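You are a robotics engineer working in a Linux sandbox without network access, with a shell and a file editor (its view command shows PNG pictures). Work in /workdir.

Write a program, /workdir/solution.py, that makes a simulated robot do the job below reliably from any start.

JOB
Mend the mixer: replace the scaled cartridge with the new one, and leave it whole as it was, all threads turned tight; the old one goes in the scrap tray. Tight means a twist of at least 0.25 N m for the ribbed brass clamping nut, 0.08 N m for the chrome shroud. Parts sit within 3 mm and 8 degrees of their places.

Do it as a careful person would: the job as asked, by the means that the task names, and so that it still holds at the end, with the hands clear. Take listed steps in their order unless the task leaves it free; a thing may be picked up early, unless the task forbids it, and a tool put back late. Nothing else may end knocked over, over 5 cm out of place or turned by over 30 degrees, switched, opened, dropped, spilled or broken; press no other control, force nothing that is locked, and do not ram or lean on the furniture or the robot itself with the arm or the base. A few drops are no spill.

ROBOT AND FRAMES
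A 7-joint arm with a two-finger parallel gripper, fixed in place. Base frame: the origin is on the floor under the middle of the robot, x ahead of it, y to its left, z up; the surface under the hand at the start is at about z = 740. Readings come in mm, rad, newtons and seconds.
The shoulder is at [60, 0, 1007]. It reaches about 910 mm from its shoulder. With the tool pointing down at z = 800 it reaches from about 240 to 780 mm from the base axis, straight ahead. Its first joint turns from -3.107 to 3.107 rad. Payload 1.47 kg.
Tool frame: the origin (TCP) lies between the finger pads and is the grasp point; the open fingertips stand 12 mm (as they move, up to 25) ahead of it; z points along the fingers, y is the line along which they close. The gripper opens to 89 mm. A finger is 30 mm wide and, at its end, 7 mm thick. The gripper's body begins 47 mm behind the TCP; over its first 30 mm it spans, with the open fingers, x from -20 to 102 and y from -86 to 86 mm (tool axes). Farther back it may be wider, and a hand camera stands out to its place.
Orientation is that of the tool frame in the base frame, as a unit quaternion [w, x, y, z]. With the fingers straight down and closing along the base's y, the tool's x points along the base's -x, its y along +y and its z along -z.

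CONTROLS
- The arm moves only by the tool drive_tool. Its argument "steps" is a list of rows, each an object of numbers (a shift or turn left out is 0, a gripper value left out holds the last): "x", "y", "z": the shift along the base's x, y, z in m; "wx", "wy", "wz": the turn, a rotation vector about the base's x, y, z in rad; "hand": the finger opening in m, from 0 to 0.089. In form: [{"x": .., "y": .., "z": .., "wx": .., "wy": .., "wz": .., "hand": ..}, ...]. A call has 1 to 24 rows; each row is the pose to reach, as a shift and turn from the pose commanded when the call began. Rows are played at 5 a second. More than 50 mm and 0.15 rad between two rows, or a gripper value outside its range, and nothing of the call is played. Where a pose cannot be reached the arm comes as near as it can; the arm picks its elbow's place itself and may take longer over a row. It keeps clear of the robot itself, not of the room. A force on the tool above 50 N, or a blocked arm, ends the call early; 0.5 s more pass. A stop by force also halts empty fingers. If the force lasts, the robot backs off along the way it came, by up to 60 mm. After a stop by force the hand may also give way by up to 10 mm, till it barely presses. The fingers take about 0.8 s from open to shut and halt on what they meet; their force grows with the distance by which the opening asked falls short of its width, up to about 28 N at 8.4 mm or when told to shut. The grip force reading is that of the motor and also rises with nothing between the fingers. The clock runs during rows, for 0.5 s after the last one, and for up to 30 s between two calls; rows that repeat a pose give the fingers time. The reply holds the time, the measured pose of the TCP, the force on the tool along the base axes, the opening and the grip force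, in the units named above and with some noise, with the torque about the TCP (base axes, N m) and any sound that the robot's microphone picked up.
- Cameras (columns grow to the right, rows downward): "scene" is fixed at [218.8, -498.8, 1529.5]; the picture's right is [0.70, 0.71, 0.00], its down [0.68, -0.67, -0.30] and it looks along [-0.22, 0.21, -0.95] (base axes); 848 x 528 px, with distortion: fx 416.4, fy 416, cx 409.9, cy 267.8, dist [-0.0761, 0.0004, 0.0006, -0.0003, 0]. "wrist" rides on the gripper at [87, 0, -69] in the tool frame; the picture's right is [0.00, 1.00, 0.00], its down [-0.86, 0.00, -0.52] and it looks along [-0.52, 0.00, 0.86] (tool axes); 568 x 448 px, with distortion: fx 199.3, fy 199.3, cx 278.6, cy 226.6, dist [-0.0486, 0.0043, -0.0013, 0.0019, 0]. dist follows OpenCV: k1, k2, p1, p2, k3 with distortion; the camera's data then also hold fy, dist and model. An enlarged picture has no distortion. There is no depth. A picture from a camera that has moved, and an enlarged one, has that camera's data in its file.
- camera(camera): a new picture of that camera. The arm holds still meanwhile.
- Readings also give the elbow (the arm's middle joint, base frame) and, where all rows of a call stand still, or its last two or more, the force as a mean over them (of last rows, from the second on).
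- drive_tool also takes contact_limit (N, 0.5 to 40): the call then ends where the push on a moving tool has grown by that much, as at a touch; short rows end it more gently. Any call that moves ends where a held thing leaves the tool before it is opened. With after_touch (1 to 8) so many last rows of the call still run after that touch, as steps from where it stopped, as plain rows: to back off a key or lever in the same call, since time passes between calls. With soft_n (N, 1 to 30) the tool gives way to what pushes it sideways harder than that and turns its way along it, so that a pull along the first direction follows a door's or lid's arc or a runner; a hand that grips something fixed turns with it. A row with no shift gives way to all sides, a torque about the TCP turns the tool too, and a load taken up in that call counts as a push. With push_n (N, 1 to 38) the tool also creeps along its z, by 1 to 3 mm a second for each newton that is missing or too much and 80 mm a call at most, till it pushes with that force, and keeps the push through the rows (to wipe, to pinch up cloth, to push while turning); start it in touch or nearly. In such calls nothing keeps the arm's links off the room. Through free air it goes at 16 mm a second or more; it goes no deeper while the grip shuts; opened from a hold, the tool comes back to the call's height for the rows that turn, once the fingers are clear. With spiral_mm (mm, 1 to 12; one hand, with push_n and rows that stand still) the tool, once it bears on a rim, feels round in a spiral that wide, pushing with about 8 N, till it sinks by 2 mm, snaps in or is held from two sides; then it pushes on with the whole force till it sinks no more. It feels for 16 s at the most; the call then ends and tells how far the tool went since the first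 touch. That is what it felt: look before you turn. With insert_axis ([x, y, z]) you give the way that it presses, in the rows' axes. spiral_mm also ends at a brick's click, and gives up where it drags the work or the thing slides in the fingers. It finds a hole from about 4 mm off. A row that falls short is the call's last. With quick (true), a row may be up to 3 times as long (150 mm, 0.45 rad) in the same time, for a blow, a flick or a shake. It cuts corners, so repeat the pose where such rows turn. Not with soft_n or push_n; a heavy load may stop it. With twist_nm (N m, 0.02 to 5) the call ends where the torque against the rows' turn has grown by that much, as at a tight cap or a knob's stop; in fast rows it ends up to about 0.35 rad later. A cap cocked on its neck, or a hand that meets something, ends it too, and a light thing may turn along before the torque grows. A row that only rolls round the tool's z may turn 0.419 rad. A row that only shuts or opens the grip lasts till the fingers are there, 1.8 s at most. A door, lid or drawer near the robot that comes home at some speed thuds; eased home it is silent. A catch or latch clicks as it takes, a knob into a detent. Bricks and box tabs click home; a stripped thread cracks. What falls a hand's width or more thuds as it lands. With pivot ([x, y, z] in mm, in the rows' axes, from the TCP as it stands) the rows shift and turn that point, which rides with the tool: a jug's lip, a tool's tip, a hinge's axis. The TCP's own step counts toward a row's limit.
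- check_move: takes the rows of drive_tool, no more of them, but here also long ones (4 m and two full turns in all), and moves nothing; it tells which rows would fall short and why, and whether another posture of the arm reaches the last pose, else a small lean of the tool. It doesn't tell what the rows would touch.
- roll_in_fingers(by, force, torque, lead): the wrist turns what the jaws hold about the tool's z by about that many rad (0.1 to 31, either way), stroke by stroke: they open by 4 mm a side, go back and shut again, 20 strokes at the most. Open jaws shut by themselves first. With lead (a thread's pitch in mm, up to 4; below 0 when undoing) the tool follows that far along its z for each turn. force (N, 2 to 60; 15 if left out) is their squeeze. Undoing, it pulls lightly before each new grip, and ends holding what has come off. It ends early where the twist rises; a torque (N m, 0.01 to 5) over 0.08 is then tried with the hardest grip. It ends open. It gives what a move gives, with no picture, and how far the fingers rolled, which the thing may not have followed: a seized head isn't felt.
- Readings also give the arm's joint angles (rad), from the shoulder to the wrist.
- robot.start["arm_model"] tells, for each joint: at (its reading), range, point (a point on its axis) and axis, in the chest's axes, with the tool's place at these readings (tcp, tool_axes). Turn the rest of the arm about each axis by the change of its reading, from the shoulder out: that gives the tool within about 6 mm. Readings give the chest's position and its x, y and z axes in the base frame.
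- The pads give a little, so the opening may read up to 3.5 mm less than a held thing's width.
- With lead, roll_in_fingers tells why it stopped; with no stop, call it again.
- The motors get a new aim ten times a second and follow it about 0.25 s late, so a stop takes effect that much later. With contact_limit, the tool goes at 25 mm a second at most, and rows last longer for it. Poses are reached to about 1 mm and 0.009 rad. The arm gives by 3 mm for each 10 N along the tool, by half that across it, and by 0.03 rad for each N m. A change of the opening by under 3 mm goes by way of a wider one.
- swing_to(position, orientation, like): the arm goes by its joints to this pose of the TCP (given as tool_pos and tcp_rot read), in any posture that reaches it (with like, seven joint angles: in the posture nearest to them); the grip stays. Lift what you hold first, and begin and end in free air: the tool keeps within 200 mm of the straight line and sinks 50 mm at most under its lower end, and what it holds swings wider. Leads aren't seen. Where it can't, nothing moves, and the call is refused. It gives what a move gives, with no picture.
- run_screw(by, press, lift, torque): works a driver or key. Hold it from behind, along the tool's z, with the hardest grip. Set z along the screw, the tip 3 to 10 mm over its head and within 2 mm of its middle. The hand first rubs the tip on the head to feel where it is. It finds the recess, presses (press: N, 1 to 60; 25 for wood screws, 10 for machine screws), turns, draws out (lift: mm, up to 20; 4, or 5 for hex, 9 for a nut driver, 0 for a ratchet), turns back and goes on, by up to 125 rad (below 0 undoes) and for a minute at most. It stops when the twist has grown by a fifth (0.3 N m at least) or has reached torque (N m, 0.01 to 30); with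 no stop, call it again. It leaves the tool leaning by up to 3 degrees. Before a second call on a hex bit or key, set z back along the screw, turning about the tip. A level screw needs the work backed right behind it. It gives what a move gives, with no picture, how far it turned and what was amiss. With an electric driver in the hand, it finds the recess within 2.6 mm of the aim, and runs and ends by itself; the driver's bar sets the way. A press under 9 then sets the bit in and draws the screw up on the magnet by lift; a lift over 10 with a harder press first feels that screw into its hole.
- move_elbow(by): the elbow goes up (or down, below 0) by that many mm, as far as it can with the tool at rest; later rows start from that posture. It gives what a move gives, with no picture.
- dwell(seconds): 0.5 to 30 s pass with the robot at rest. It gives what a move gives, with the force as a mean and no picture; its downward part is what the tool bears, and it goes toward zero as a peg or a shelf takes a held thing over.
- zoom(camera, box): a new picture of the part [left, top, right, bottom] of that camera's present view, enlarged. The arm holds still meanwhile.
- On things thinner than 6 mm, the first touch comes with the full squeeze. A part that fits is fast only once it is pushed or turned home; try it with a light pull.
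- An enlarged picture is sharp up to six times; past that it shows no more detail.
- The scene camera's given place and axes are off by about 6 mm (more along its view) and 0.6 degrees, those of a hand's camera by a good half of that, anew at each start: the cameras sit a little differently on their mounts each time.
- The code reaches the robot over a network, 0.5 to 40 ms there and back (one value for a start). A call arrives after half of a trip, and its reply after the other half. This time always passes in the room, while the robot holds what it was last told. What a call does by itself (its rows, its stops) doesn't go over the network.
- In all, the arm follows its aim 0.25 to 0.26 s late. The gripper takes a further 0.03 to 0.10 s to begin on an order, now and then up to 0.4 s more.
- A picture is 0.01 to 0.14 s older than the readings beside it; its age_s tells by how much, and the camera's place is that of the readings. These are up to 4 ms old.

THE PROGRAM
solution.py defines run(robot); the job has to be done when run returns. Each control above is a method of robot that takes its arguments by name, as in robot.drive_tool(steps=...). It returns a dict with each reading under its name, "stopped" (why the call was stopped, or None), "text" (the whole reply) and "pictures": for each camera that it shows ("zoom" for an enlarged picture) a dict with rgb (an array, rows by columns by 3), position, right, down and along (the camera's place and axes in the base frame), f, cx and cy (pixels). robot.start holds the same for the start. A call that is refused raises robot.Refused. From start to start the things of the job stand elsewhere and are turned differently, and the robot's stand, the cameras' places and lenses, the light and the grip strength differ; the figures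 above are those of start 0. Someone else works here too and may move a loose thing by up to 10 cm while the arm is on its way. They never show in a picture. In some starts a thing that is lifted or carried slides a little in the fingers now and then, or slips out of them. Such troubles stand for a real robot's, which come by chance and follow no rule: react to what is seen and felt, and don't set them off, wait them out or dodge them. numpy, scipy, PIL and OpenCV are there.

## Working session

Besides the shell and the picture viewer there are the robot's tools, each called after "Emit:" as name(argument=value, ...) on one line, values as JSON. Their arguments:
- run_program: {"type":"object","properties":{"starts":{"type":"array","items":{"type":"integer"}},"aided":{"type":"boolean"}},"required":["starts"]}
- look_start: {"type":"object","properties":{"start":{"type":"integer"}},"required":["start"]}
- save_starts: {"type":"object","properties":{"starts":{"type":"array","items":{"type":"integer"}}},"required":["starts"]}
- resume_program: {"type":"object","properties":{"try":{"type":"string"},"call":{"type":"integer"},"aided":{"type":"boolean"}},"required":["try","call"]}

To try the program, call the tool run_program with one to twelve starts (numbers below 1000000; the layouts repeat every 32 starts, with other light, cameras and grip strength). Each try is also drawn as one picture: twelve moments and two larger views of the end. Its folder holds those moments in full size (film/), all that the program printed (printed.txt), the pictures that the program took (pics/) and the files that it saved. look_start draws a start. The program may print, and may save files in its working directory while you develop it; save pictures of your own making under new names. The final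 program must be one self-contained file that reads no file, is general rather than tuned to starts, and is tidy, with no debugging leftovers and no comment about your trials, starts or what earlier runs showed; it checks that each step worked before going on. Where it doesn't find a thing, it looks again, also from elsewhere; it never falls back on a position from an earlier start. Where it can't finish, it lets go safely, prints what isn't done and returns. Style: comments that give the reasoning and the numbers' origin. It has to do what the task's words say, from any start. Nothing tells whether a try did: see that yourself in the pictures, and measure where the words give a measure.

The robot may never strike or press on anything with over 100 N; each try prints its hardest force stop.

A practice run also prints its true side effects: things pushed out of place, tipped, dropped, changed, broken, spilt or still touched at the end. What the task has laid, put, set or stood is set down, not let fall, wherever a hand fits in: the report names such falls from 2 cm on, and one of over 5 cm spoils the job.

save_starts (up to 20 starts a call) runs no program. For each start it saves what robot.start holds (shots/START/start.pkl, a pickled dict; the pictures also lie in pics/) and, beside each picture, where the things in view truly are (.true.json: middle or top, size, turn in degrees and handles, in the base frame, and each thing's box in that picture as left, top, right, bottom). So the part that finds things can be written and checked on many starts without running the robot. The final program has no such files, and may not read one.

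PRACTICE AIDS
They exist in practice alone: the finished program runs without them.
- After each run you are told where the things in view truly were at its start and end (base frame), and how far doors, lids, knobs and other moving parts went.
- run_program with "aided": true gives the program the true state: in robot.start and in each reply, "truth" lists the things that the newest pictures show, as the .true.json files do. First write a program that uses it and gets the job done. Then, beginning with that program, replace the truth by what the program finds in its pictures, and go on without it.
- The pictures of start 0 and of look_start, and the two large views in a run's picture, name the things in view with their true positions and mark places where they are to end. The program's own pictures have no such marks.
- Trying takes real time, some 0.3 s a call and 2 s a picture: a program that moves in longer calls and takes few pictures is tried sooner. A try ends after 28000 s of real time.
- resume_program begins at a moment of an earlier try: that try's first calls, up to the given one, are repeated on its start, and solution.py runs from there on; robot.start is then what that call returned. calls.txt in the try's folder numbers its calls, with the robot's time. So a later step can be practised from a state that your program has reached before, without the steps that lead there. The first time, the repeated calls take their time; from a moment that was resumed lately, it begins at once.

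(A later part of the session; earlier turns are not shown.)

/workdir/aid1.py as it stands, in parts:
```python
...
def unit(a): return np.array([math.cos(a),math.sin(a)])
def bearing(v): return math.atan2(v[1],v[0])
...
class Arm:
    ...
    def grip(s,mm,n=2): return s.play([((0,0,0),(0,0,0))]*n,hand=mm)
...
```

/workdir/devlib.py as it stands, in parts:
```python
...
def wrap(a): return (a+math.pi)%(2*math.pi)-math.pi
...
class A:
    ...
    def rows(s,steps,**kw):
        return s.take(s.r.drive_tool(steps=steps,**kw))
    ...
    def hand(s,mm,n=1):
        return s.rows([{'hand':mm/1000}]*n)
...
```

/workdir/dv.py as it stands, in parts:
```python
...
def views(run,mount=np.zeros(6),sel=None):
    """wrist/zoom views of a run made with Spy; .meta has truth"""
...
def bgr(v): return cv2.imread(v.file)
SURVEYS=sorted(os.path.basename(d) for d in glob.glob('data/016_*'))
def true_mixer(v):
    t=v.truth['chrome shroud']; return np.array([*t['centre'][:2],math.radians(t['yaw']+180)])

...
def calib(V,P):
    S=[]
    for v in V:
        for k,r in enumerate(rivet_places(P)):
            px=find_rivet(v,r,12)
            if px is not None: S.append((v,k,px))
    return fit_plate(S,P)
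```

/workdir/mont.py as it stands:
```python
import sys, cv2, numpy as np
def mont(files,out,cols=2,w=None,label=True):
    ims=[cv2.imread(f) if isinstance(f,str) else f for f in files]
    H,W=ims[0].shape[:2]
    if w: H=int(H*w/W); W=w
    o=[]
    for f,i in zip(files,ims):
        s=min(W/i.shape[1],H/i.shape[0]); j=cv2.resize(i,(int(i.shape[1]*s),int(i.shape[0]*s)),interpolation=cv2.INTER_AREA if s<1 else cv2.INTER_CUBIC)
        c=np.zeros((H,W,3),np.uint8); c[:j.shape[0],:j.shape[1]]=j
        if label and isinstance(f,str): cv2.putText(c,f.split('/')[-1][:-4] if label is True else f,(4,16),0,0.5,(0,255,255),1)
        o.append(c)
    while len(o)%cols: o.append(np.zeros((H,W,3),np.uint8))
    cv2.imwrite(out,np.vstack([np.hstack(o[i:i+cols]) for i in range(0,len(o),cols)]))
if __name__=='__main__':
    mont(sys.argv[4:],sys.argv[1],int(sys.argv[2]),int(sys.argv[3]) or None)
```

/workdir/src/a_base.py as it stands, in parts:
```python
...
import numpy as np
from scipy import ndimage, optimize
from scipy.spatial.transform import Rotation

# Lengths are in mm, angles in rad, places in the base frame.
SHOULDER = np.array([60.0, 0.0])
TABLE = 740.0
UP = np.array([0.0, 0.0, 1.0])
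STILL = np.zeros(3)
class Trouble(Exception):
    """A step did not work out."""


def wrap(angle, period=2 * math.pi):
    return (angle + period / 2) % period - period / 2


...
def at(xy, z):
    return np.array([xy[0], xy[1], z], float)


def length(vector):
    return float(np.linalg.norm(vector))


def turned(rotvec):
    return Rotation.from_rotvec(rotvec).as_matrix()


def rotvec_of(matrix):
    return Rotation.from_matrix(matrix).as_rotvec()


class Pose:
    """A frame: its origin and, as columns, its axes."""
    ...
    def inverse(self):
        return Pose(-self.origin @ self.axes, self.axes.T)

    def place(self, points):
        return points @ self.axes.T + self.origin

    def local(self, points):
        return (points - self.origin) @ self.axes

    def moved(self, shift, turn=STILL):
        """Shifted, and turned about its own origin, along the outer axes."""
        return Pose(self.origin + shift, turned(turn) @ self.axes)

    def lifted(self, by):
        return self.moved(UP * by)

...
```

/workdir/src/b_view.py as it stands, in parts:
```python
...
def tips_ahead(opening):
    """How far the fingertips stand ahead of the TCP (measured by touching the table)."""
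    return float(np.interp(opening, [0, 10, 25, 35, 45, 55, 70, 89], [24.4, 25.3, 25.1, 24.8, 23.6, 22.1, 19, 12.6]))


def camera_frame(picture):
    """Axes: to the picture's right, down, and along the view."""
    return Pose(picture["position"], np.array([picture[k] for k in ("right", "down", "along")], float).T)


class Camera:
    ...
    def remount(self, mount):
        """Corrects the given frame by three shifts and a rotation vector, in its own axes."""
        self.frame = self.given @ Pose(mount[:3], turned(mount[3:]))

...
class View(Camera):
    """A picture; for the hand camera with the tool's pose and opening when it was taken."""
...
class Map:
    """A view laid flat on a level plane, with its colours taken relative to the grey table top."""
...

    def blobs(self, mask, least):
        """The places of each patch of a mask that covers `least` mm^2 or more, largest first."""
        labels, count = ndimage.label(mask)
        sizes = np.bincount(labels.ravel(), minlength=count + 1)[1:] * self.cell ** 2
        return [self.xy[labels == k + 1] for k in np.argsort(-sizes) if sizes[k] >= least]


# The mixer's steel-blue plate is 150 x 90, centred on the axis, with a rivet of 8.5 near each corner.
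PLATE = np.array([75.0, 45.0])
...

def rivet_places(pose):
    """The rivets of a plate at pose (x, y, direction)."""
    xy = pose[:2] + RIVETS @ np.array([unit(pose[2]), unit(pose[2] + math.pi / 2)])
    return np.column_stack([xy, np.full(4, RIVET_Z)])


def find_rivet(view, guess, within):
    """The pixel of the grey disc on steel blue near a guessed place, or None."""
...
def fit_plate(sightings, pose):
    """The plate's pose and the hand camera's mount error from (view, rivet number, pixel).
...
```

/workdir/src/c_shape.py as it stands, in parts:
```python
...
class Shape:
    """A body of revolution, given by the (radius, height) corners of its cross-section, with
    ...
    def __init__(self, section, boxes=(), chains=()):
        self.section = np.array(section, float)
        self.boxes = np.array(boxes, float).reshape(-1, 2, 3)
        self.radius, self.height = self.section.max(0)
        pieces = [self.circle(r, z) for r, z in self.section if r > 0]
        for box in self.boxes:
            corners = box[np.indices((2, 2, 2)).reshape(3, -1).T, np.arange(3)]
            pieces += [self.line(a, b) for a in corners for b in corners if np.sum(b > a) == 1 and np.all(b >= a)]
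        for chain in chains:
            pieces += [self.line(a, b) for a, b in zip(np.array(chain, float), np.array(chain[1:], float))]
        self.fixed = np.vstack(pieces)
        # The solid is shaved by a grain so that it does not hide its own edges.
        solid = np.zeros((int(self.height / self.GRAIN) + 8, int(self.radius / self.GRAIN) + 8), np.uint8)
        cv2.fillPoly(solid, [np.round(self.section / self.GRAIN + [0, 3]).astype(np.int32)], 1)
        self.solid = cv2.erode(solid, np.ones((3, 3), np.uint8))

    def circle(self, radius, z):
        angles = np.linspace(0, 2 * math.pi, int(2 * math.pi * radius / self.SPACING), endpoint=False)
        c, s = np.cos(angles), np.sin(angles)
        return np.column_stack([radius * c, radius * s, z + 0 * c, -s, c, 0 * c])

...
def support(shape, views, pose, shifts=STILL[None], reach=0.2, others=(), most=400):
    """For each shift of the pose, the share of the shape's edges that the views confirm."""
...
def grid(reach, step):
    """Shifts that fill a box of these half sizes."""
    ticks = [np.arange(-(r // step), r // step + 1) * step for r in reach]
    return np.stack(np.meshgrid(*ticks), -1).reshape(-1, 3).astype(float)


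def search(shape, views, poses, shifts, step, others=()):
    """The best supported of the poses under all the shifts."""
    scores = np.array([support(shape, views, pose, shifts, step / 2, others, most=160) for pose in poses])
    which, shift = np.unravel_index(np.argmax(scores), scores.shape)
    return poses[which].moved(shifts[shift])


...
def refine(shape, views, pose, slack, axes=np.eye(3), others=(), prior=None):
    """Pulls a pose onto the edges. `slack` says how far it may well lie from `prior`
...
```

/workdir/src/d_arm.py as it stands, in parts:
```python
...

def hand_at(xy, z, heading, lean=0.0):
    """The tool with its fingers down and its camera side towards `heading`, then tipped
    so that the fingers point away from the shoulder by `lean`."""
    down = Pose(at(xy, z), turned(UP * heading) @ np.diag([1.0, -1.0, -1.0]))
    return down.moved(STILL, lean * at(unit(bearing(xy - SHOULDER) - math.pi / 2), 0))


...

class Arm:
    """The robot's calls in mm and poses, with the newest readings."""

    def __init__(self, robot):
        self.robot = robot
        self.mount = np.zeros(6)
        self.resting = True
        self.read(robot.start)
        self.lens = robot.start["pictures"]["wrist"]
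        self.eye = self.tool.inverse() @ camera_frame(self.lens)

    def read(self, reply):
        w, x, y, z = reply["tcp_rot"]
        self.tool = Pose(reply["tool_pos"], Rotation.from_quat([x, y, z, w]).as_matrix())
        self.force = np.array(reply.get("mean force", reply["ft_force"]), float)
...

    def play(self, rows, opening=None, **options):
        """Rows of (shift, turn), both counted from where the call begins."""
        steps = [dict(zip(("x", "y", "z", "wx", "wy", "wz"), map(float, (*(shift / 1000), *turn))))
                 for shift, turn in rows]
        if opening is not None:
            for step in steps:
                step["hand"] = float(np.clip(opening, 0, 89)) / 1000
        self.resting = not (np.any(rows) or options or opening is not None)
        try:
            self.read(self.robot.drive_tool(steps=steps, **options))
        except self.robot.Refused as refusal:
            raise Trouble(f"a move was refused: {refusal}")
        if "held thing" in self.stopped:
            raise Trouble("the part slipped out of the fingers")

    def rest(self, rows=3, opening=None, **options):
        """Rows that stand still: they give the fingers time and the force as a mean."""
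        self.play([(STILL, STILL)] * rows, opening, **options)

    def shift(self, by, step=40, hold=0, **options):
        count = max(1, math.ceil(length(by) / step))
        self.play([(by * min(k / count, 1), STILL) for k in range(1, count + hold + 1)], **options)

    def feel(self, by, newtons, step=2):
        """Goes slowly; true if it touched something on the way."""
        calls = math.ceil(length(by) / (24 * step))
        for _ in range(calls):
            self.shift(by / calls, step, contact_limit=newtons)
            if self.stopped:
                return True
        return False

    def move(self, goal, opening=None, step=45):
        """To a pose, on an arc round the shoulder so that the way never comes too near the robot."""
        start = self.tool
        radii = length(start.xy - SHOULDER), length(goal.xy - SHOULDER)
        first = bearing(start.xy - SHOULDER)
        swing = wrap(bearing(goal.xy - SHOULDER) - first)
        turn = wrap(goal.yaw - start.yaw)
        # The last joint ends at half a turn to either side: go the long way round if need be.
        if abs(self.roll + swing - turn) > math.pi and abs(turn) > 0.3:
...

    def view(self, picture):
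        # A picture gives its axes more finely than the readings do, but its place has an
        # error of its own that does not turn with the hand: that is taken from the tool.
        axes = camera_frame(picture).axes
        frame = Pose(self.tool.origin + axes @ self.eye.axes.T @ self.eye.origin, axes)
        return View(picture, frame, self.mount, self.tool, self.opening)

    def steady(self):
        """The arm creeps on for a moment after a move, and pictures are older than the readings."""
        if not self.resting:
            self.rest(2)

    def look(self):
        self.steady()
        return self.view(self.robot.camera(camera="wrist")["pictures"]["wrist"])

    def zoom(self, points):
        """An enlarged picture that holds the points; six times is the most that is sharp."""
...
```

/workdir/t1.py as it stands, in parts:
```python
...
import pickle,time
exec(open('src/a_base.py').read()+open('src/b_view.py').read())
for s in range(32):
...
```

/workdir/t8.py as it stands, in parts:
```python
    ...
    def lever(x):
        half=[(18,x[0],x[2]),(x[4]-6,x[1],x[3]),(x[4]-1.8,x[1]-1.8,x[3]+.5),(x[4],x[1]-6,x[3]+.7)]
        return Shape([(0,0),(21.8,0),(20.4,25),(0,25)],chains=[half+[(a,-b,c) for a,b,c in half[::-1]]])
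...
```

```bash
cd /workdir
python3 - <<'E'
s=open('src/d_arm.py').read()
old=s[s.index("def hand_at("):s.index("class Arm:")]
new='''def hand_at(xy, z, heading, pitch=0.0):
    """The tool with its fingers down and its camera side towards `heading`, then tipped
    about the closing line so that the camera side rises by `pitch`."""
    return Pose(at(xy, z), turned(UP * heading) @ np.diag([1.0, -1.0, -1.0]) @ turned([0, pitch, 0]))


def outward(xy):
    return bearing(xy - SHOULDER)


def roll_of(tool):
    """The angle of the last joint, which ends at 3.05 to either side."""
    return wrap(outward(tool.xy) - tool.yaw)


def wrist_of(tool):
    """By the arm's model the wrist lies 247 behind the TCP and 76 off the tool's axis, towards the robot."""
    out, ahead = at(unit(outward(tool.xy)), 0), tool.axes[:, 2]
    aside = out - (out @ ahead) * ahead
    return tool.origin - 247 * ahead - 76 * aside / length(aside)


def stretch(tool):
    """Above 0 the pose is too far: the straight arm holds the wrist 644 from the shoulder, and 7 are kept in hand."""
    return length(wrist_of(tool) - at(SHOULDER, 1007)) - 637


def reachable(tool):
    return stretch(tool) <= 0 and length(tool.xy - SHOULDER) > 240 and abs(roll_of(tool)) < 2.85


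def within_reach(tool):
    """The pose, drawn in or pushed out as far as the arm needs it."""
    out = at(unit(outward(tool.xy)), 0)
    tool = tool.moved(out * max(0.0, 270 - length(tool.xy - SHOULDER)))
    while stretch(tool) > 0 and length(tool.xy - SHOULDER) > 300:
        tool = tool.moved(-out * max(stretch(tool), 1.0))
    return tool


def way(start, goal, roll, step=45):
    """Poses a row apart from start to goal, on an arc round the shoulder that keeps away from the robot."""
    radii = length(start.xy - SHOULDER), length(goal.xy - SHOULDER)
    swing = wrap(outward(goal.xy) - outward(start.xy))
    turn = wrap(goal.yaw - start.yaw)
    # The last joint ends short of half a turn to either side: go the long way round if need be.
    if abs(roll + swing - turn) > math.pi and abs(turn) > 0.1:
        turn -= math.copysign(2 * math.pi, turn)
    tip = rotvec_of(turned(-UP * turn) @ goal.axes @ start.axes.T)
    if abs(turn) + length(tip) < 0.005:
        # Any turn lands anew with an error of this size, a mere shift does better.
        turn, tip = 0.0, STILL

    def pose(t):
        xy = SHOULDER + np.interp(t, [0, 1], radii) * unit(outward(start.xy) + t * swing)
        return Pose(at(xy, start.z + t * (goal.z - start.z)), turned(UP * turn * t) @ turned(tip * t) @ start.axes)

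    distance = math.hypot(radii[1] - radii[0], swing * max(radii), goal.z - start.z)
    # Eased at both ends, the middle rows are a quarter longer than the mean; a row may turn 0.15.
    count = max(1, math.ceil(1.25 * max(distance / step, (abs(turn) + length(tip)) / 0.14)))
    times = np.arange(count + 1) / count
    return [pose(t) for t in times - np.sin(2 * math.pi * times) / (8 * math.pi)]


'''
s=s.replace(old,new)
old=s[s.index("    def play("):s.index("    def view(self, picture)")]
new='''    def play(self, rows, opening=None, **options):
        """Rows of (shift, turn), both counted from where the call begins."""
        steps = [dict(zip(("x", "y", "z", "wx", "wy", "wz"), map(float, (*(shift / 1000), *turn))))
                 for shift, turn in rows]
        if opening is not None:
            for step in steps:
                step["hand"] = float(np.clip(opening, 0, 89)) / 1000
        try:
            self.read(self.robot.drive_tool(steps=steps, **options))
        except self.robot.Refused as refusal:
            raise Trouble(f"a move was refused: {refusal}")
        if "held thing" in self.stopped:
            raise Trouble("the part slipped out of the fingers")

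    def rest(self, rows=2, opening=None, **options):
        """Rows that stand still: they give the fingers time and the force as a mean."""
        self.play([(STILL, STILL)] * rows, opening, **options)

    def shift(self, by, step=40, **options):
        count = max(1, math.ceil(length(by) / step))
        self.play([(by * min(k / count, 1), STILL) for k in range(1, count + 1 + self.LINGER)], **options)

    def feel(self, by, newtons, step=5):
        """Goes at 25 mm/s or less; true if it touched something on the way."""
        calls = math.ceil(length(by) / (22 * step))
        for _ in range(calls):
            self.shift(by / calls, step, contact_limit=newtons)
            if self.stopped:
                return True
        return False

    def move(self, goal, opening=None, step=45):
        path = way(self.tool, goal, self.roll, step)
        path += path[-1:] * self.LINGER
        for k in range(0, len(path) - 1, 24):
            base = path[k]
            self.play([(p.origin - base.origin, rotvec_of(p.axes @ base.axes.T)) for p in path[k + 1:k + 25]], opening)
            if self.stopped:
                raise Trouble(f"the arm was stopped: {self.stopped}")

    def settle(self, goal):
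        """To a near pose within 0.3 mm and 0.006 rad, as far as a few corrections get it."""
        for _ in range(3):
            if length(rotvec_of(goal.axes @ self.tool.axes.T)) > 0.006:
                self.move(goal)
        for _ in range(4):
            if length(goal.origin - self.tool.origin) > 0.3:
                self.shift(goal.origin - self.tool.origin)
        if length(goal.origin - self.tool.origin) > 3:
            raise Trouble("the arm does not reach the place")

'''
s=s.replace(old,new)
old=s[s.index("    def steady(self)"):s.index("    def look(self)")]
s=s.replace(old,"").replace("        self.steady()\n","").replace("        self.resting = True\n","")
s=s.replace('''with the newest readings."""

''','''with the newest readings."""

    # The arm creeps on after a move; after two more rows its readings and pictures agree.
    LINGER = 2

''')
open('src/d_arm.py','w').write(s)

s=open('src/c_shape.py').read()
s=s.replace('''        self.fixed = np.vstack(pieces)
''','''        self.fixed = np.vstack(pieces)
        self.middle = UP * self.fixed[:, 2].max() / 2
        self.size = np.linalg.norm(self.fixed[:, :3] - self.middle, axis=1).max()
        # A loose cloud over its surface serves to keep other things off it.
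        walls = [self.circle(*(a + share * (b - a))) for a, b in zip(self.section, self.section[1:])
                 if b[1] - a[1] > 12 for share in np.arange(10, b[1] - a[1], 10) / (b[1] - a[1])]
        self.cloud = np.vstack([self.fixed[::4]] + [wall[::6] for wall in walls])[:, :3]
''')
s=s.rstrip()+'''


def best_fit(shape, views, guesses, reach, slack, axes=np.eye(3), others=()):
    """(support, pose) of the best of the guesses, each shifted by up to `reach` along `axes`."""
    step = max(1.0, max(reach) / 8)
    pose = search(shape, views, guesses, grid(reach, step) @ axes.T, step, others)
    if step > 1.5:
        pose = search(shape, views, [pose], grid(np.minimum(reach, step), 1) @ axes.T, 1, others)
    pose = refine(shape, views, pose, slack, axes, others)
    return support(shape, views, pose, others=others)[0], pose


def plainer(plain, free):
    """Of two fits the one with fewer freedoms, unless the other is clearly better:
    more freedoms always gain a few hundredths of support, and bring half a millimetre of noise."""
    return free if free[0] > plain[0] + 0.06 else plain


'''
open('src/c_shape.py','w').write(s)
E
cat > src/e_parts.py <<'E'
# ---------------------------------------------------------------- the things on the table

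def mirrored(half):
    return half + [(x, -y, z) for x, y, z in half[::-1]]


# The shapes are measured from enlarged pictures of the parts. The mixer's frame has its origin on
# the table under the axis and x along the spout; lever and cartridge have x along handle and lug.
BODY = Shape([(0, 0), (27, 0), (27, 80), (0, 80)],
             chains=[mirrored([(28, 14, 69), (131, 16.2, 70.5), (137, 13.8, 70.5), (139.5, 8.2, 70.5)]),
                     mirrored([(-75, 0.1, 5), (-75, 45, 5), (75, 45, 5)])])
NECK = Shape([(18.3, 0), (19.75, 0), (19.75, 21.2), (18.3, 21.2)],
             chains=[[(19.2, y, 11), (19.2, y, 21.2), (17.7, y, 21.2), (17.7, y, 11)] for y in (-4.2, 4.2)])
CARTRIDGE = Shape([(0, 0), (17.5, 0), (17.5, 33.7), (11.9, 33.7), (11.8, 53.6), (0, 54)],
                  boxes=[[(-4.5, -4.5, 54), (4.5, 4.5, 70.5)], [(17, -3.75, 11), (20.4, 3.75, 22)]])
WASHER = Shape([(12.65, 0.3), (17, 0), (17.25, 5.4), (12.55, 5)])
NUT = Shape([(21, 0), (23.6, 0), (23.35, 32.8), (12.75, 33.1), (12.85, 29.3), (21, 29)])
RING = Shape([(12.6, 0.3), (17, 0), (16.95, 7), (12.7, 6.8)])
SHROUD = Shape([(24, 0), (26.2, 0), (25.75, 50.3), (21.1, 54.1), (12.9, 54.2), (12.9, 51.5), (24, 49)])
LEVER = Shape([(0, 0), (21.8, 0), (20.4, 24.9), (0, 25)],
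              chains=[mirrored([(18, 12.2, 24.7), (72.8, 9, 28.6), (77, 7.2, 29.1), (78.8, 3, 29.3)])])

STEM_TOP = 891.0
TRAY = np.array([65.0, 50.0])
TRAY_FLOOR, TRAY_RIM = 744.0, 775.0


class Part:
    """A loose part. Its foot is at `seat` when it is in place and at `entry` just above its first
    close fit. Standing, it is held `width` wide with the fingertips `bite` above its foot; lying,
    with the fingers' middle at `waist`. `key` is the direction of its x axis from the spout's,
    where that matters, and `twist` what its thread is to be tightened to."""

    def __init__(self, name, shape, seat, entry, width, bite, waist=None, key=None, twist=0.0, colour=None):
        self.name, self.shape, self.seat, self.entry = name, shape, seat, entry
        self.width, self.bite, self.waist = width, bite, waist
        self.key, self.twist, self.colour = key, twist, colour
        self.pose = None
        self.tightened = False

    @property
    def middle(self):
        return self.pose.place(self.shape.middle)

    @property
    def upright(self):
        return self.pose.axes[2, 2] > 0.7

    @property
    def lying(self):
        return abs(self.pose.axes[2, 2]) <= 0.7

    def rests(self, xy):
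        """For each way it can come to rest on the table with its middle over xy, poses all round."""
        # (attitude, number of directions to try)
        ways = [(STILL, 1 if self.key is None else 60)]
        if self.shape is LEVER:
            # On its edge, the lever rolls by 9 degrees till the handle's tip lies on the table.
            on_edge = [rotvec_of(turned([0, 0.16, 0]) @ turned([side * math.pi / 2, 0, 0])) for side in (1, -1)]
            ways += [(attitude, 60) for attitude in ([math.pi, 0, 0], *on_edge)]
        elif self.waist is not None:
            ways.append(([0, -math.pi / 2, 0], 36))
            if self.shape is not CARTRIDGE:
                ways.append(([math.pi, 0, 0], 1))
        yaw = self.pose.yaw if self.pose else 0.0
        for attitude, count in ways:
            tipped = Pose(STILL, turned(attitude))
            tipped = tipped.moved(-at(tipped.place(self.shape.middle), tipped.place(self.shape.cloud)[:, 2].min()))
            yield [Pose.upright(xy, TABLE, yaw + 2 * math.pi * k / count) @ tipped for k in range(count)]


def hand_boxes(opening):
    """(low corner, high corner) in the tool frame: the fingers' tips and roots, the body, the arm behind it."""
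    tip, inner = tips_ahead(opening), opening / 2
    boxes = [[(-20, -86, -77), (102, 86, -47)], [(-50, -60, -250), (102, 60, -77)]]
    for front, thick in ((tip, 9), (tip - 15, 16), (tip - 32, 40)):
        boxes += [[(-15, inner, -47), (15, inner + thick, front)], [(-15, -inner - thick, -47), (15, -inner, front)]]
    return np.array(boxes, float)


class Bench:
    """What is known of the things on the table, and of the one in the hand."""

    def __init__(self):
        self.lever = Part("lever", LEVER, 875, 895, 43.4, 2, waist=2, key=0.0)
        # The job asks for 0.08 and 0.25 N m. The shroud meets a hard stop at 0.16, so 0.25 means
        # that it is home; the nut gains 0.035 a degree, and the pads slip on it from about 0.5.
        self.shroud = Part("shroud", SHROUD, 820.5, 866, 53.5, 18, waist=31, twist=0.25)
        self.nut = Part("clamping nut", NUT, 830, 848, 46.8, 8, waist=21, twist=0.42, colour="brass")
        self.ring = Part("stop ring", RING, 863, 877, 33.2, 0.7, colour="red")
        self.washer = Part("slip washer", WASHER, 854, 877, 33.6, 0.7, colour="white")
        self.old = Part("scaled cartridge", CARTRIDGE, 820, 845, 24, 35.5, waist=40, key=math.pi / 2)
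        self.new = Part("new cartridge", CARTRIDGE, 820, 845, 24, 35.5, waist=40, key=math.pi / 2, colour="blue")
        self.cover = [self.lever, self.shroud, self.ring, self.nut, self.washer]
        self.parts = self.cover + [self.old, self.new]
        self.mixer = self.tray = None
        self.board = np.zeros((0, 3))
        self.ground = None
        # The part in the hand, its pose in the tool frame, and the opening that holds it.
        self.held, self.grip, self.held_width = None, None, 0.0

    def seat(self, part):
        return Pose.upright(self.mixer.xy, part.seat, self.mixer.yaw + (part.key or 0.0))

    def on_mixer(self, part):
        return part.pose is not None and length(part.middle[:2] - self.mixer.xy) < 15 and part.middle[2] > 815

    def in_tray(self, part):
        return bool(np.all(np.abs(self.tray.local(part.middle)[:2]) < TRAY - 12)) and part.middle[2] < TRAY_RIM + 15

    def things(self, but=None):
        """(shape, pose) of the mixer and of the parts that are neither `but` nor in the hand."""
        if self.mixer is None:
            return []
        parts = [p for p in self.parts if p.pose is not None and p is not but and p is not self.held]
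        return [(BODY, self.mixer), (NECK, self.seat(self.new))] + [(p.shape, p.pose) for p in parts]

    def obstacles(self, but=None):
        clouds = [self.board] + [pose.place(shape.cloud) for shape, pose in self.things(but)]
        if self.tray is not None:
            rim = grid([*TRAY, 0], 5)
            clouds.append(self.tray.place(rim[np.any(np.abs(rim[:, :2]) == TRAY, axis=1)] + UP * (TRAY_RIM - TABLE)))
        return np.vstack(clouds)

    def lowest(self, tool, opening):
        """The height of the lowest corner of the fingers or of what they hold."""
        tips = grid([1, 1, 0], 1) * [15, opening / 2 + 7, 0] + UP * tips_ahead(opening)
        points = tips if self.held is None else np.vstack([tips, self.grip.place(self.held.shape.cloud)])
        return tool.place(points)[:, 2].min()


def hand_gap(tool, opening, obstacles):
    """The least distance from hand and wrist to the obstacles; 100 stands for any more than that."""
    near = tool.local(obstacles[np.linalg.norm(obstacles - tool.origin, axis=1) < 420])
    boxes = hand_boxes(opening)
    outside = np.maximum(np.maximum(boxes[:, 0] - near[:, None], near[:, None] - boxes[:, 1]), 0)
    wrist = np.linalg.norm(near - tool.local(wrist_of(tool)), axis=1) - 60
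    return min(np.linalg.norm(outside, axis=-1).min(initial=100), wrist.min(initial=100))


E
grep -n "lean_for\|steady\|resting" src/*.py
```

```text
(no output)
```

```bash
cd /workdir; cat dev/e_survey.py; cat t2.py | head -30; cat build.sh keep.sh
```

```text
def run(robot):
    robot=Spy(robot); arm=Arm(robot)
    view=arm.view(robot.start['pictures']['wrist'])
    grey=Map(view,arm.tool.xy*1.25,220,6,744).grey
    sc,M,L=plate_candidates(Map(view,SHOULDER+[200,0],900,5,744,grey))[0]
    arm.move(Pose(at(arm.tool.xy,1040),arm.tool.axes))
    out=bearing(M-SHOULDER)
    xy=SHOULDER+unit(out)*(length(M-SHOULDER)-70)
    arm.move(hand_at(xy,1040,out)); v=arm.look()
    sc,M,L=plate_candidates(Map(v,M,200,2.5,744))[0]
    arm.zoom(Pose.upright(M,745,L).place(np.array([[i*85,j*55,0] for i in (1,-1) for j in (1,-1)])))
    for k,d in enumerate((-3,-1,1,3)):
        h=out+d*math.pi/4
        z=965 if k%2 else 940
        arm.move(hand_at(M,z,h,lean_for(M,z))); arm.look()
        P=Pose.upright(M,745,L).place(np.array([[i*85,j*55,0] for i in (1,-1) for j in (1,-1)]+[[0,0,175.]]))
        arm.zoom(P)
from dv import *
import pickle
D=[]
for run in SURVEYS:
    V=[v for v in views(run) if v.zoomed]; P=true_mixer(V[0]); S=[]
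    for v in V:
        for k,r in enumerate(rivet_places(P)):
            px=find_rivet(v,r,12)
            if px is not None: S.append((v,k,px))
    p,m,e=fit_plate(S,P)
    S=[s for s,x in zip(S,e) if x<1.5]
    print(run,len(e),len(S),turned(-UP*P[2])[:2,:2]@(p[:2]-P[:2]),round(math.degrees(p[2]-P[2]),2),m[:3],m[3:]*57.3,np.round(np.median(e),2))
    for s in S: s[0].log=None
    D.append((P,S,p,m))
sg=np.array([[1,1],[1,-1],[-1,1],[-1,-1]])
def res(x):
    out=[]
    for i,(P,S,_,_) in enumerate(D):
        q=x[3+9*i:12+9*i]; R=Pose.upright(q[:2],0,q[2]).place(np.column_stack([sg*x[:2],[x[2]]*4]))
        for v,k,px in S:
            v.remount(q[3:]); out+=list((v.project(R[k])-px)*v.pixel_size(R[k])/0.1)
        out+=list(q[3:6]/3)+list(q[6:]/0.006)
    return np.array(out)
from scipy.sparse import lil_matrix
x0=np.concatenate([[63,33,745]]+[np.concatenate([d[2],d[3]]) for d in D]); J=lil_matrix((len(res(x0)),len(x0))); J[:,:3]=1; r=0
for i,d in enumerate(D): n=2*len(d[1])+6; J[r:r+n,3+9*i:12+9*i]=1; r+=n
f=optimize.least_squares(res,x0,jac_sparsity=J,loss='soft_l1',f_scale=2,x_scale='jac',tr_options=dict(atol=1e-12,btol=1e-12,maxiter=2000))
print(f.x[:3],np.median(abs(f.fun))*0.1)
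for i,(P,S,_,_) in enumerate(D):
    q=f.x[3+9*i:12+9*i]; print(turned(-UP*P[2])[:2,:2]@(q[:2]-P[:2]),round(math.degrees(q[2]-P[2]),2),q[3:6],q[6:]*57.3)
#!/bin/bash
# build.sh [dev files]: src/*.py (+ dev extras) -> solution.py
cd /workdir; cat src/*.py "$@" > solution.py; python3 -m py_compile solution.py
#!/bin/bash
# keep.sh RUN...: hard-link a run's pictures and meta into data/
for r in "$@"; do r=$(basename $r); mkdir -p data/$r; cp -r runs/$r/pics runs/$r/meta.jsonl runs/$r/printed.txt data/$r/ 2>/dev/null; done
```

```bash
cd /workdir; cat > t13.py <<'E'
from dv import *
ims=[]
for run in SURVEYS:
    V=[v for v in views(run) if not v.zoomed][1:]; P=true_mixer(V[0]); T=V[-1].truth; M=Pose.upright(P[:2],740,P[2])
    maps=[Map(v,P[:2],450,3,741) for v in V]
    seen=sum(m.seen*1 for m in maps); wh=sum(m.white*1 for m in maps); bare=sum(m.bare*1 for m in maps)
    im=np.zeros(seen.shape+(3,),np.uint8); im[seen>0]=(60,60,60); im[bare>0]=(0,110,0); im[(wh==seen)&(seen>0)]=255
    px=lambda q:tuple(int(a) for a in (q[:2]-P[:2]+450)/3)
    t=T.get('leaflet')
    if t:
        B=Pose.upright(t['centre'][:2],740,math.radians(t['yaw'])); c=B.place(np.array([[i*t['size'][0]/2,j*t['size'][1]/2,0] for i,j in((1,1),(1,-1),(-1,-1),(-1,1))]))
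        cv2.polylines(im,[np.array([px(q) for q in c])],1,(0,0,255)); print(run,M.local(B.origin)[:2],round(math.degrees(wrap(B.yaw-P[2]))),B.local(M.origin)[:2],B.local(at(SHOULDER,0))[:2],B.local(np.array(T['new cartridge']['centre']))[:2],t['size'])
    cv2.circle(im,px(P),3,(255,0,0),-1); cv2.circle(im,px(SHOULDER),5,(255,255,0),-1); ims.append(im[::-1].copy())
mont(ims,'v/a.png',5,380)
V=[v for v in views(SURVEYS[0]) if not v.zoomed][1:]+[v for v in views('016_start4') if not v.zoomed][1:]; mont([bgr(v) for v in V],'v/b.png',5,380)
E
python3 t13.py; python3 mont.py v/e.png 1 1900 v/a.png v/b.png
```

```text
016_start10 [ 313. -258.] 179 [ 317.46 -252.5 ] [ 577.1  -803.05] [ 452.08 -344.16] [420.0, 193.0, 265.0]
016_start19 [ 386. -212.] -171 [ 348.08 -269.77] [ 606.95 -872.69] [ 295.18 -335.3 ] [420.0, 193.0, 265.0]
016_start2 [ 272. -273.] -164 [ 186.21 -337.4 ] [ 323.03 -912.38] [ 284.35 -270.87] [420.0, 193.0, 265.0]
016_start23 [ 381.13 -191.63] 163 [420.5  -71.82] [ 881.44 -529.83] [407.13  37.22] [420.0, 193.0, 265.0]
016_start24 [ 208. -221.] 165 [ 258.11 -159.64] [ 739.83 -605.14] [ 346.37 -330.62] [420.0, 193.0, 265.0]
016_start26 [ 300. -284.] 165 [ 363.28 -196.68] [ 880.36 -580.94] [307.97 -52.07] [420.0, 193.0, 265.0]
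016_start3 [ 210. -332.] 176 [ 232.65 -316.54] [ 666.9  -792.41] [ 423.67 -453.55] [420.0, 193.0, 265.0]
016_start4 [ 274.36 -176.78] 177 [ 283.23 -162.18] [ 121.14 -744.21] [277.   -97.36] [420.0, 193.0, 265.0]
016_start5 [ 227. -274.] -166 [ 153.97 -320.78] [ 468.43 -919.64] [ 164.47 -439.86] [420.0, 193.0, 265.0]
```

View /workdir/v/e.png

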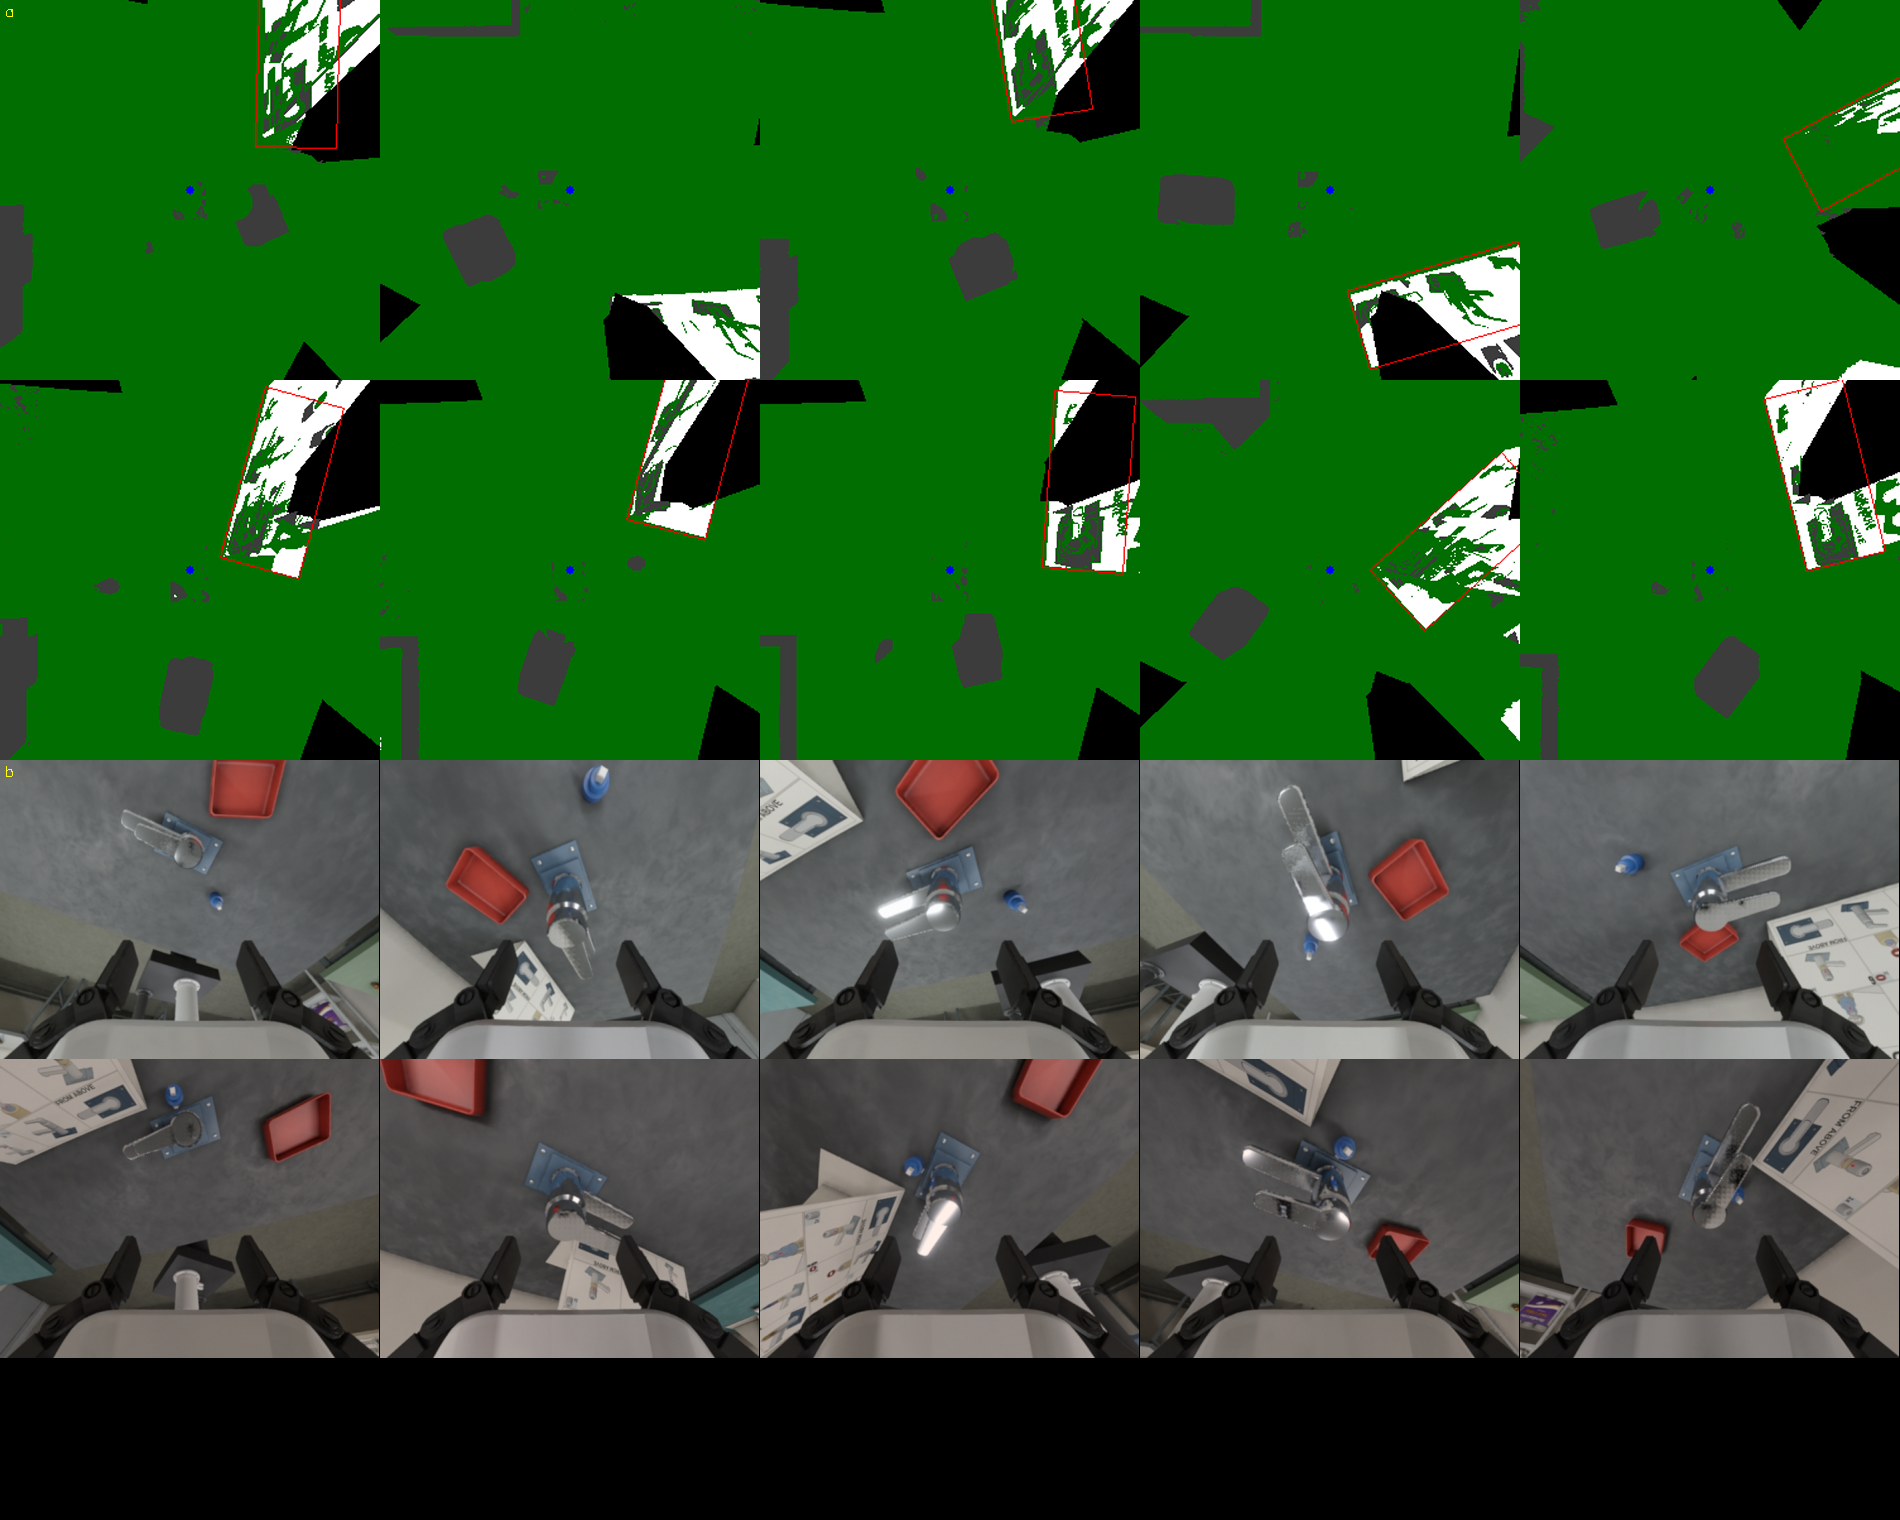

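```bash
cd /workdir; python3 - <<'E'
s=open('src/b_view.py').read()
old=s[s.index("# The mixer's steel-blue plate is"):s.index("def rivet_places")]
new='''def rectangles(flat, inside, outside, half, angles=np.arange(0, math.pi, math.pi / 36), rim_to=math.inf):
    """(score, pose), best first, of rectangles on a map that are filled with `inside` and have no
    `outside` on a rim round them. The rim counts only up to `rim_to` along their y axis."""
    n = int((length(half) + 25) / flat.cell)
    cells = np.stack(np.meshgrid(*[np.arange(-n, n + 1) * flat.cell] * 2), -1)

    def share(image, zone):
        return cv2.filter2D(image.astype(np.float32), -1, zone / np.float32(zone.sum()), borderType=cv2.BORDER_CONSTANT)

    scores = []
    for angle in angles:
        along, across = cells @ unit(angle), cells @ unit(angle + math.pi / 2)
        beyond = np.maximum(np.abs(along) - half[0], np.abs(across) - half[1])
        scores.append(share(inside, beyond < 0) - share(outside, (beyond > 0) & (beyond < 22) & (across < rim_to)))
    best, which = np.max(scores, axis=0), np.argmax(scores, axis=0)
    peaks = np.argwhere((best == ndimage.maximum_filter(best, n)) & (best > 0.12))
    return sorted(((float(best[i, j]), Pose.upright(flat.xy[i, j], TABLE, angles[which[i, j]])) for i, j in peaks),
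                  key=lambda found: -found[0])


def agreed(maps, masks):
    """For each cell, the share of the maps that see it in which it is marked."""
    return sum(mask & flat.seen for flat, mask in zip(maps, masks)) / np.maximum(sum(flat.seen for flat in maps), 1)


# The mixer's steel-blue plate is 150 x 90, centred on the axis, with a rivet of 8.5 near each corner.
PLATE = np.array([75.0, 45.0])
RIVETS = np.array([[63.0, 33.0], [63.0, -33.0], [-63.0, 33.0], [-63.0, -33.0]])
RIVET_Z = 746.5


def plates(flat):
    """Poses, best first, of steel-blue rectangles within reach that have bare table round them."""
    # The mixer hides a part of the plate and of the table, so what is neither counts for little.
    other = 1.5 * flat.steel + 0.6 * (flat.seen & ~flat.bare & ~flat.steel)
    return [pose for _, pose in rectangles(flat, flat.steel, other, PLATE) if 300 < length(pose.xy - SHOULDER) < 800]


'''
s=s.replace(old,new)
s=s.replace('''    def blobs(self, mask, least):''','''    def grown(self, mask, by):
        return ndimage.distance_transform_edt(~mask) * self.cell <= by if mask.any() else mask

    def blobs(self, mask, least):''')
open('src/b_view.py','w').write(s)
s=open('src/e_parts.py').read()
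s=s.replace('''TRAY_FLOOR, TRAY_RIM = 744.0, 775.0
''','''TRAY_FLOOR, TRAY_RIM = 744.0, 775.0
# The leaflet's stand covers 420 x 193 and rises to 265 at 60 degrees from its front edge, at -y.
BOARD = np.array([210.0, 96.5])
''')
s=s.replace('''        self.mixer = self.tray = None
        self.board = np.zeros((0, 3))
        self.ground = None
''','''        self.mixer = self.tray = self.board = None
''')
old=s[s.index("    def obstacles(self"):s.index("    def lowest(self")]
new='''    def obstacles(self, but=None):
        """Points all over the things on the table."""
        clouds = [np.zeros((1, 3))] + [pose.place(shape.cloud) for shape, pose in self.things(but)]
        if self.tray is not None:
            rim = grid([*TRAY, 0], 5)
            clouds.append(self.tray.place(rim[np.any(np.abs(rim[:, :2]) == TRAY, axis=1)] + UP * (TRAY_RIM - TABLE)))
        if self.board is not None:
            # Only its lower front is seen well, so it is taken 15 larger all round.
            block = grid([*(BOARD + 15), 135], 15) + UP * 135
            slope = (block[:, 1] + BOARD[1] + 15) * math.tan(math.pi / 3) - block[:, 2]
            shell = (slope >= 0) & ((slope < 30) | (np.abs(block[:, 0]) > BOARD[0]))
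            clouds.append(self.board.place(block[shell]))
        return np.vstack(clouds)

'''
s=s.replace(old,new)
open('src/e_parts.py','w').write(s)
s=open('src/a_base.py').read()
s=s.replace("from scipy import ndimage, optimize\n","from scipy import ndimage, optimize\nfrom scipy.spatial import cKDTree\n")
open('src/a_base.py','w').write(s)
E
cat > src/f_find.py <<'E'
# ---------------------------------------------------------------- getting about and finding things

# No loose thing stands taller than the cartridge, 812, so above this height only known ones are in the way.
FREE = 828.0


def ball(middle, radius):
    return middle + radius * np.vstack([np.eye(3), -np.eye(3), grid([1, 1, 1], 1) / math.sqrt(3)])


class Pilot:
    """Takes the hand through free air."""

    def __init__(self, arm, bench):
        self.arm, self.bench = arm, bench

    def gaps(self, tools, opening):
        """The room that the hand, with what it holds, has at each pose."""
        bench = self.bench
        obstacles = bench.obstacles()
        gaps = np.array([hand_gap(tool, opening, obstacles) for tool in tools])
        if bench.held:
            points = np.array([(tool @ bench.grip).place(bench.held.shape.cloud) for tool in tools])
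            gaps = np.minimum(gaps, cKDTree(obstacles).query(points, distance_upper_bound=100)[0].min(1))
        return gaps

    def raised(self, tool, level, opening):
        """The pose, lifted so far that nothing of the hand or its load is lower than `level`."""
        return tool.lifted(max(0.0, level - self.bench.lowest(tool, opening)))

    def go(self, goal, opening=None):
        """Straight to the goal if that way is clear, else over the mixer (909) or the leaflet (1005)."""
        start = self.arm.tool
        wide = max(self.arm.opening, opening or 0)
        enough = min(16, *(self.gaps([start, goal], wide) - 1))
        routes = []
        for level in (0, 930, 1030):
            corners = [within_reach(self.raised(end, level, wide)) for end in (start, goal)
                       if self.bench.lowest(end, wide) < level - 3] + [goal]
            tools = [tool for a, b in zip([start] + corners, corners) for tool in way(a, b, roll_of(a), step=25)]
            routes.append((min(self.gaps(tools, wide).min(), enough), corners))
            if routes[-1][0] >= enough:
                break
        for corner in max(routes, key=lambda route: route[0])[1]:
            self.arm.move(corner, opening)

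    def lookout(self, xy, z, heading):
        """A pose for the camera, as near to the one wished for as reach and room allow."""
        opening = self.arm.opening if self.bench.held else 89
        tools = [within_reach(hand_at(xy, height, heading)) for height in np.arange(z, 1070, 30)]
        return tools[int(np.argmax(np.minimum(self.gaps(tools, opening), 18)))]

    def round_about(self, xy, z, turns):
        """Stops over a place with the camera turned so far from outward, in the order of least turning."""
        for turn in sorted(turns, reverse=bool(self.arm.roll < 0)):
            self.go(self.lookout(xy, z, outward(xy) + turn), None if self.bench.held else 89)
            yield


class Finder:
    """Finds the things in the hand camera's pictures and notes them on the bench."""

    def __init__(self, pilot):
        self.pilot, self.arm, self.bench = pilot, pilot.arm, pilot.bench

    def survey(self):
        """Finds the mixer, the leaflet, the tray and the new cartridge before anything is touched."""
        arm, bench = self.arm, self.bench
        for guess in self.plate_guesses():
            views = self.measure_mixer(guess)
            if views:
                break
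        else:
            raise Trouble("the mixer was not found")
        for part in bench.cover + [bench.old]:
            part.pose = bench.seat(part)
        self.note_board(views)
        if not self.note_tray(views, bench.mixer.xy, 450):
            self.find_tray()
        places = self.candidates(bench.new, views, bench.mixer.xy, coloured_only=True)
        if places:
            bench.new.pose = Pose.upright(places[0], TABLE)
        else:
            self.find(bench.new)

    def plate_guesses(self):
        """Places where the plate seems to be: in the first pictures, then in new ones from all round."""
        def guesses(view):
            under = view.frame.origin[:2] + 150 * view.frame.axes[:2, 2]
            grey = Map(view, under, 220, 6, TABLE).grey
            return plates(Map(view, SHOULDER, 850, 5, RIVET_Z, grey))[:2]

        arm, pictures = self.arm, self.arm.robot.start["pictures"]
        yield from guesses(arm.view(pictures["wrist"]))
        yield from guesses(View(pictures["scene"], camera_frame(pictures["scene"])))
        for angle in (0, 0.7, 1.4, -0.7, -1.4, -2.1, 2.1):
            arm.move(hand_at(SHOULDER + 520 * unit(angle), 1060, angle))
            yield from guesses(arm.look())

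    def measure_mixer(self, guess):
        """Measures the mixer's pose and the camera's mount from the rivets, seen from five sides.
        Gives the wide pictures taken on the way, or nothing if there is no mixer at the guess."""
        arm = self.arm
        out = outward(guess.xy)
        # The fingertips pass over the leaflet; the camera stands over the mixer and sees all four rivets.
        arm.move(within_reach(hand_at(guess.xy - 70 * unit(out), 1040, out)), 89)
        wide = [arm.look()]
        found = plates(Map(wide[0], guess.xy, 200, 2.5, RIVET_Z))
        if not found:
            return None
        plate = np.array([*found[0].xy, found[0].yaw])
        area = found[0].place(grid([1, 1, 0], 1) * [*(PLATE + 15), 0])
        close = [arm.zoom(area)]

        def sightings(within):
            return [(view, k, pixel) for view in close for k, rivet in enumerate(rivet_places(plate))
                    if (pixel := find_rivet(view, rivet, within)) is not None]

        if len(first := sightings(14)) < 2:
            return None
        plate = fit_plate(first, plate)[0]
        # The hand also shifts between the views, or a turn of the mount would pass for a turn of the mixer.
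        for turn, aside, z in ((-3, -0.8, 965), (-1, 0.8, 935), (1, -0.8, 935), (3, 0.8, 965)):
            arm.move(hand_at(plate[:2] - 55 * unit(out + aside), z, out + turn * math.pi / 4))
            wide.append(arm.look())
            close.append(arm.zoom(area))
        for within in (12, 3):
            seen = sightings(within)
            if len(seen) < 6:
                return None
            plate, mount, off = fit_plate(seen, plate)
            for view in wide + close:
                view.remount(mount)
        if np.median(off) > 0.5:
            return None
        arm.mount = mount
        # The plate looks the same from both ends; the spout and the lever's handle do not.
        self.bench.mixer = max((Pose.upright(plate[:2], TABLE, plate[2] + turn) for turn in (0, math.pi)),
                               key=lambda pose: support(BODY, wide, pose, reach=1)
                               + support(LEVER, wide, pose.lifted(self.bench.lever.seat - TABLE), reach=1))
        return wide

    def note_board(self, views):
        """The white stand faces the robot, about parallel to the plate. Behind and beside it
        its height makes the map white too, so only the rim along its front counts."""
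        mixer = self.bench.mixer
        maps = [Map(view, mixer.xy, 650, 6, TABLE, Map(view, mixer.xy, 200, 6, TABLE).grey) for view in views]
        white = agreed(maps, [flat.white for flat in maps])
        white[np.linalg.norm(maps[0].xy - mixer.xy, axis=-1) > 480] = 0
        facing = mixer.yaw + (math.pi if mixer.local(at(SHOULDER, 0))[1] > 0 else 0)
        found = rectangles(maps[0], white, white, BOARD, facing + np.radians(np.arange(-30, 31, 3)), 30 - BOARD[1])
        self.bench.board = found[0][1] if found else None

    def note_tray(self, views, middle, half):
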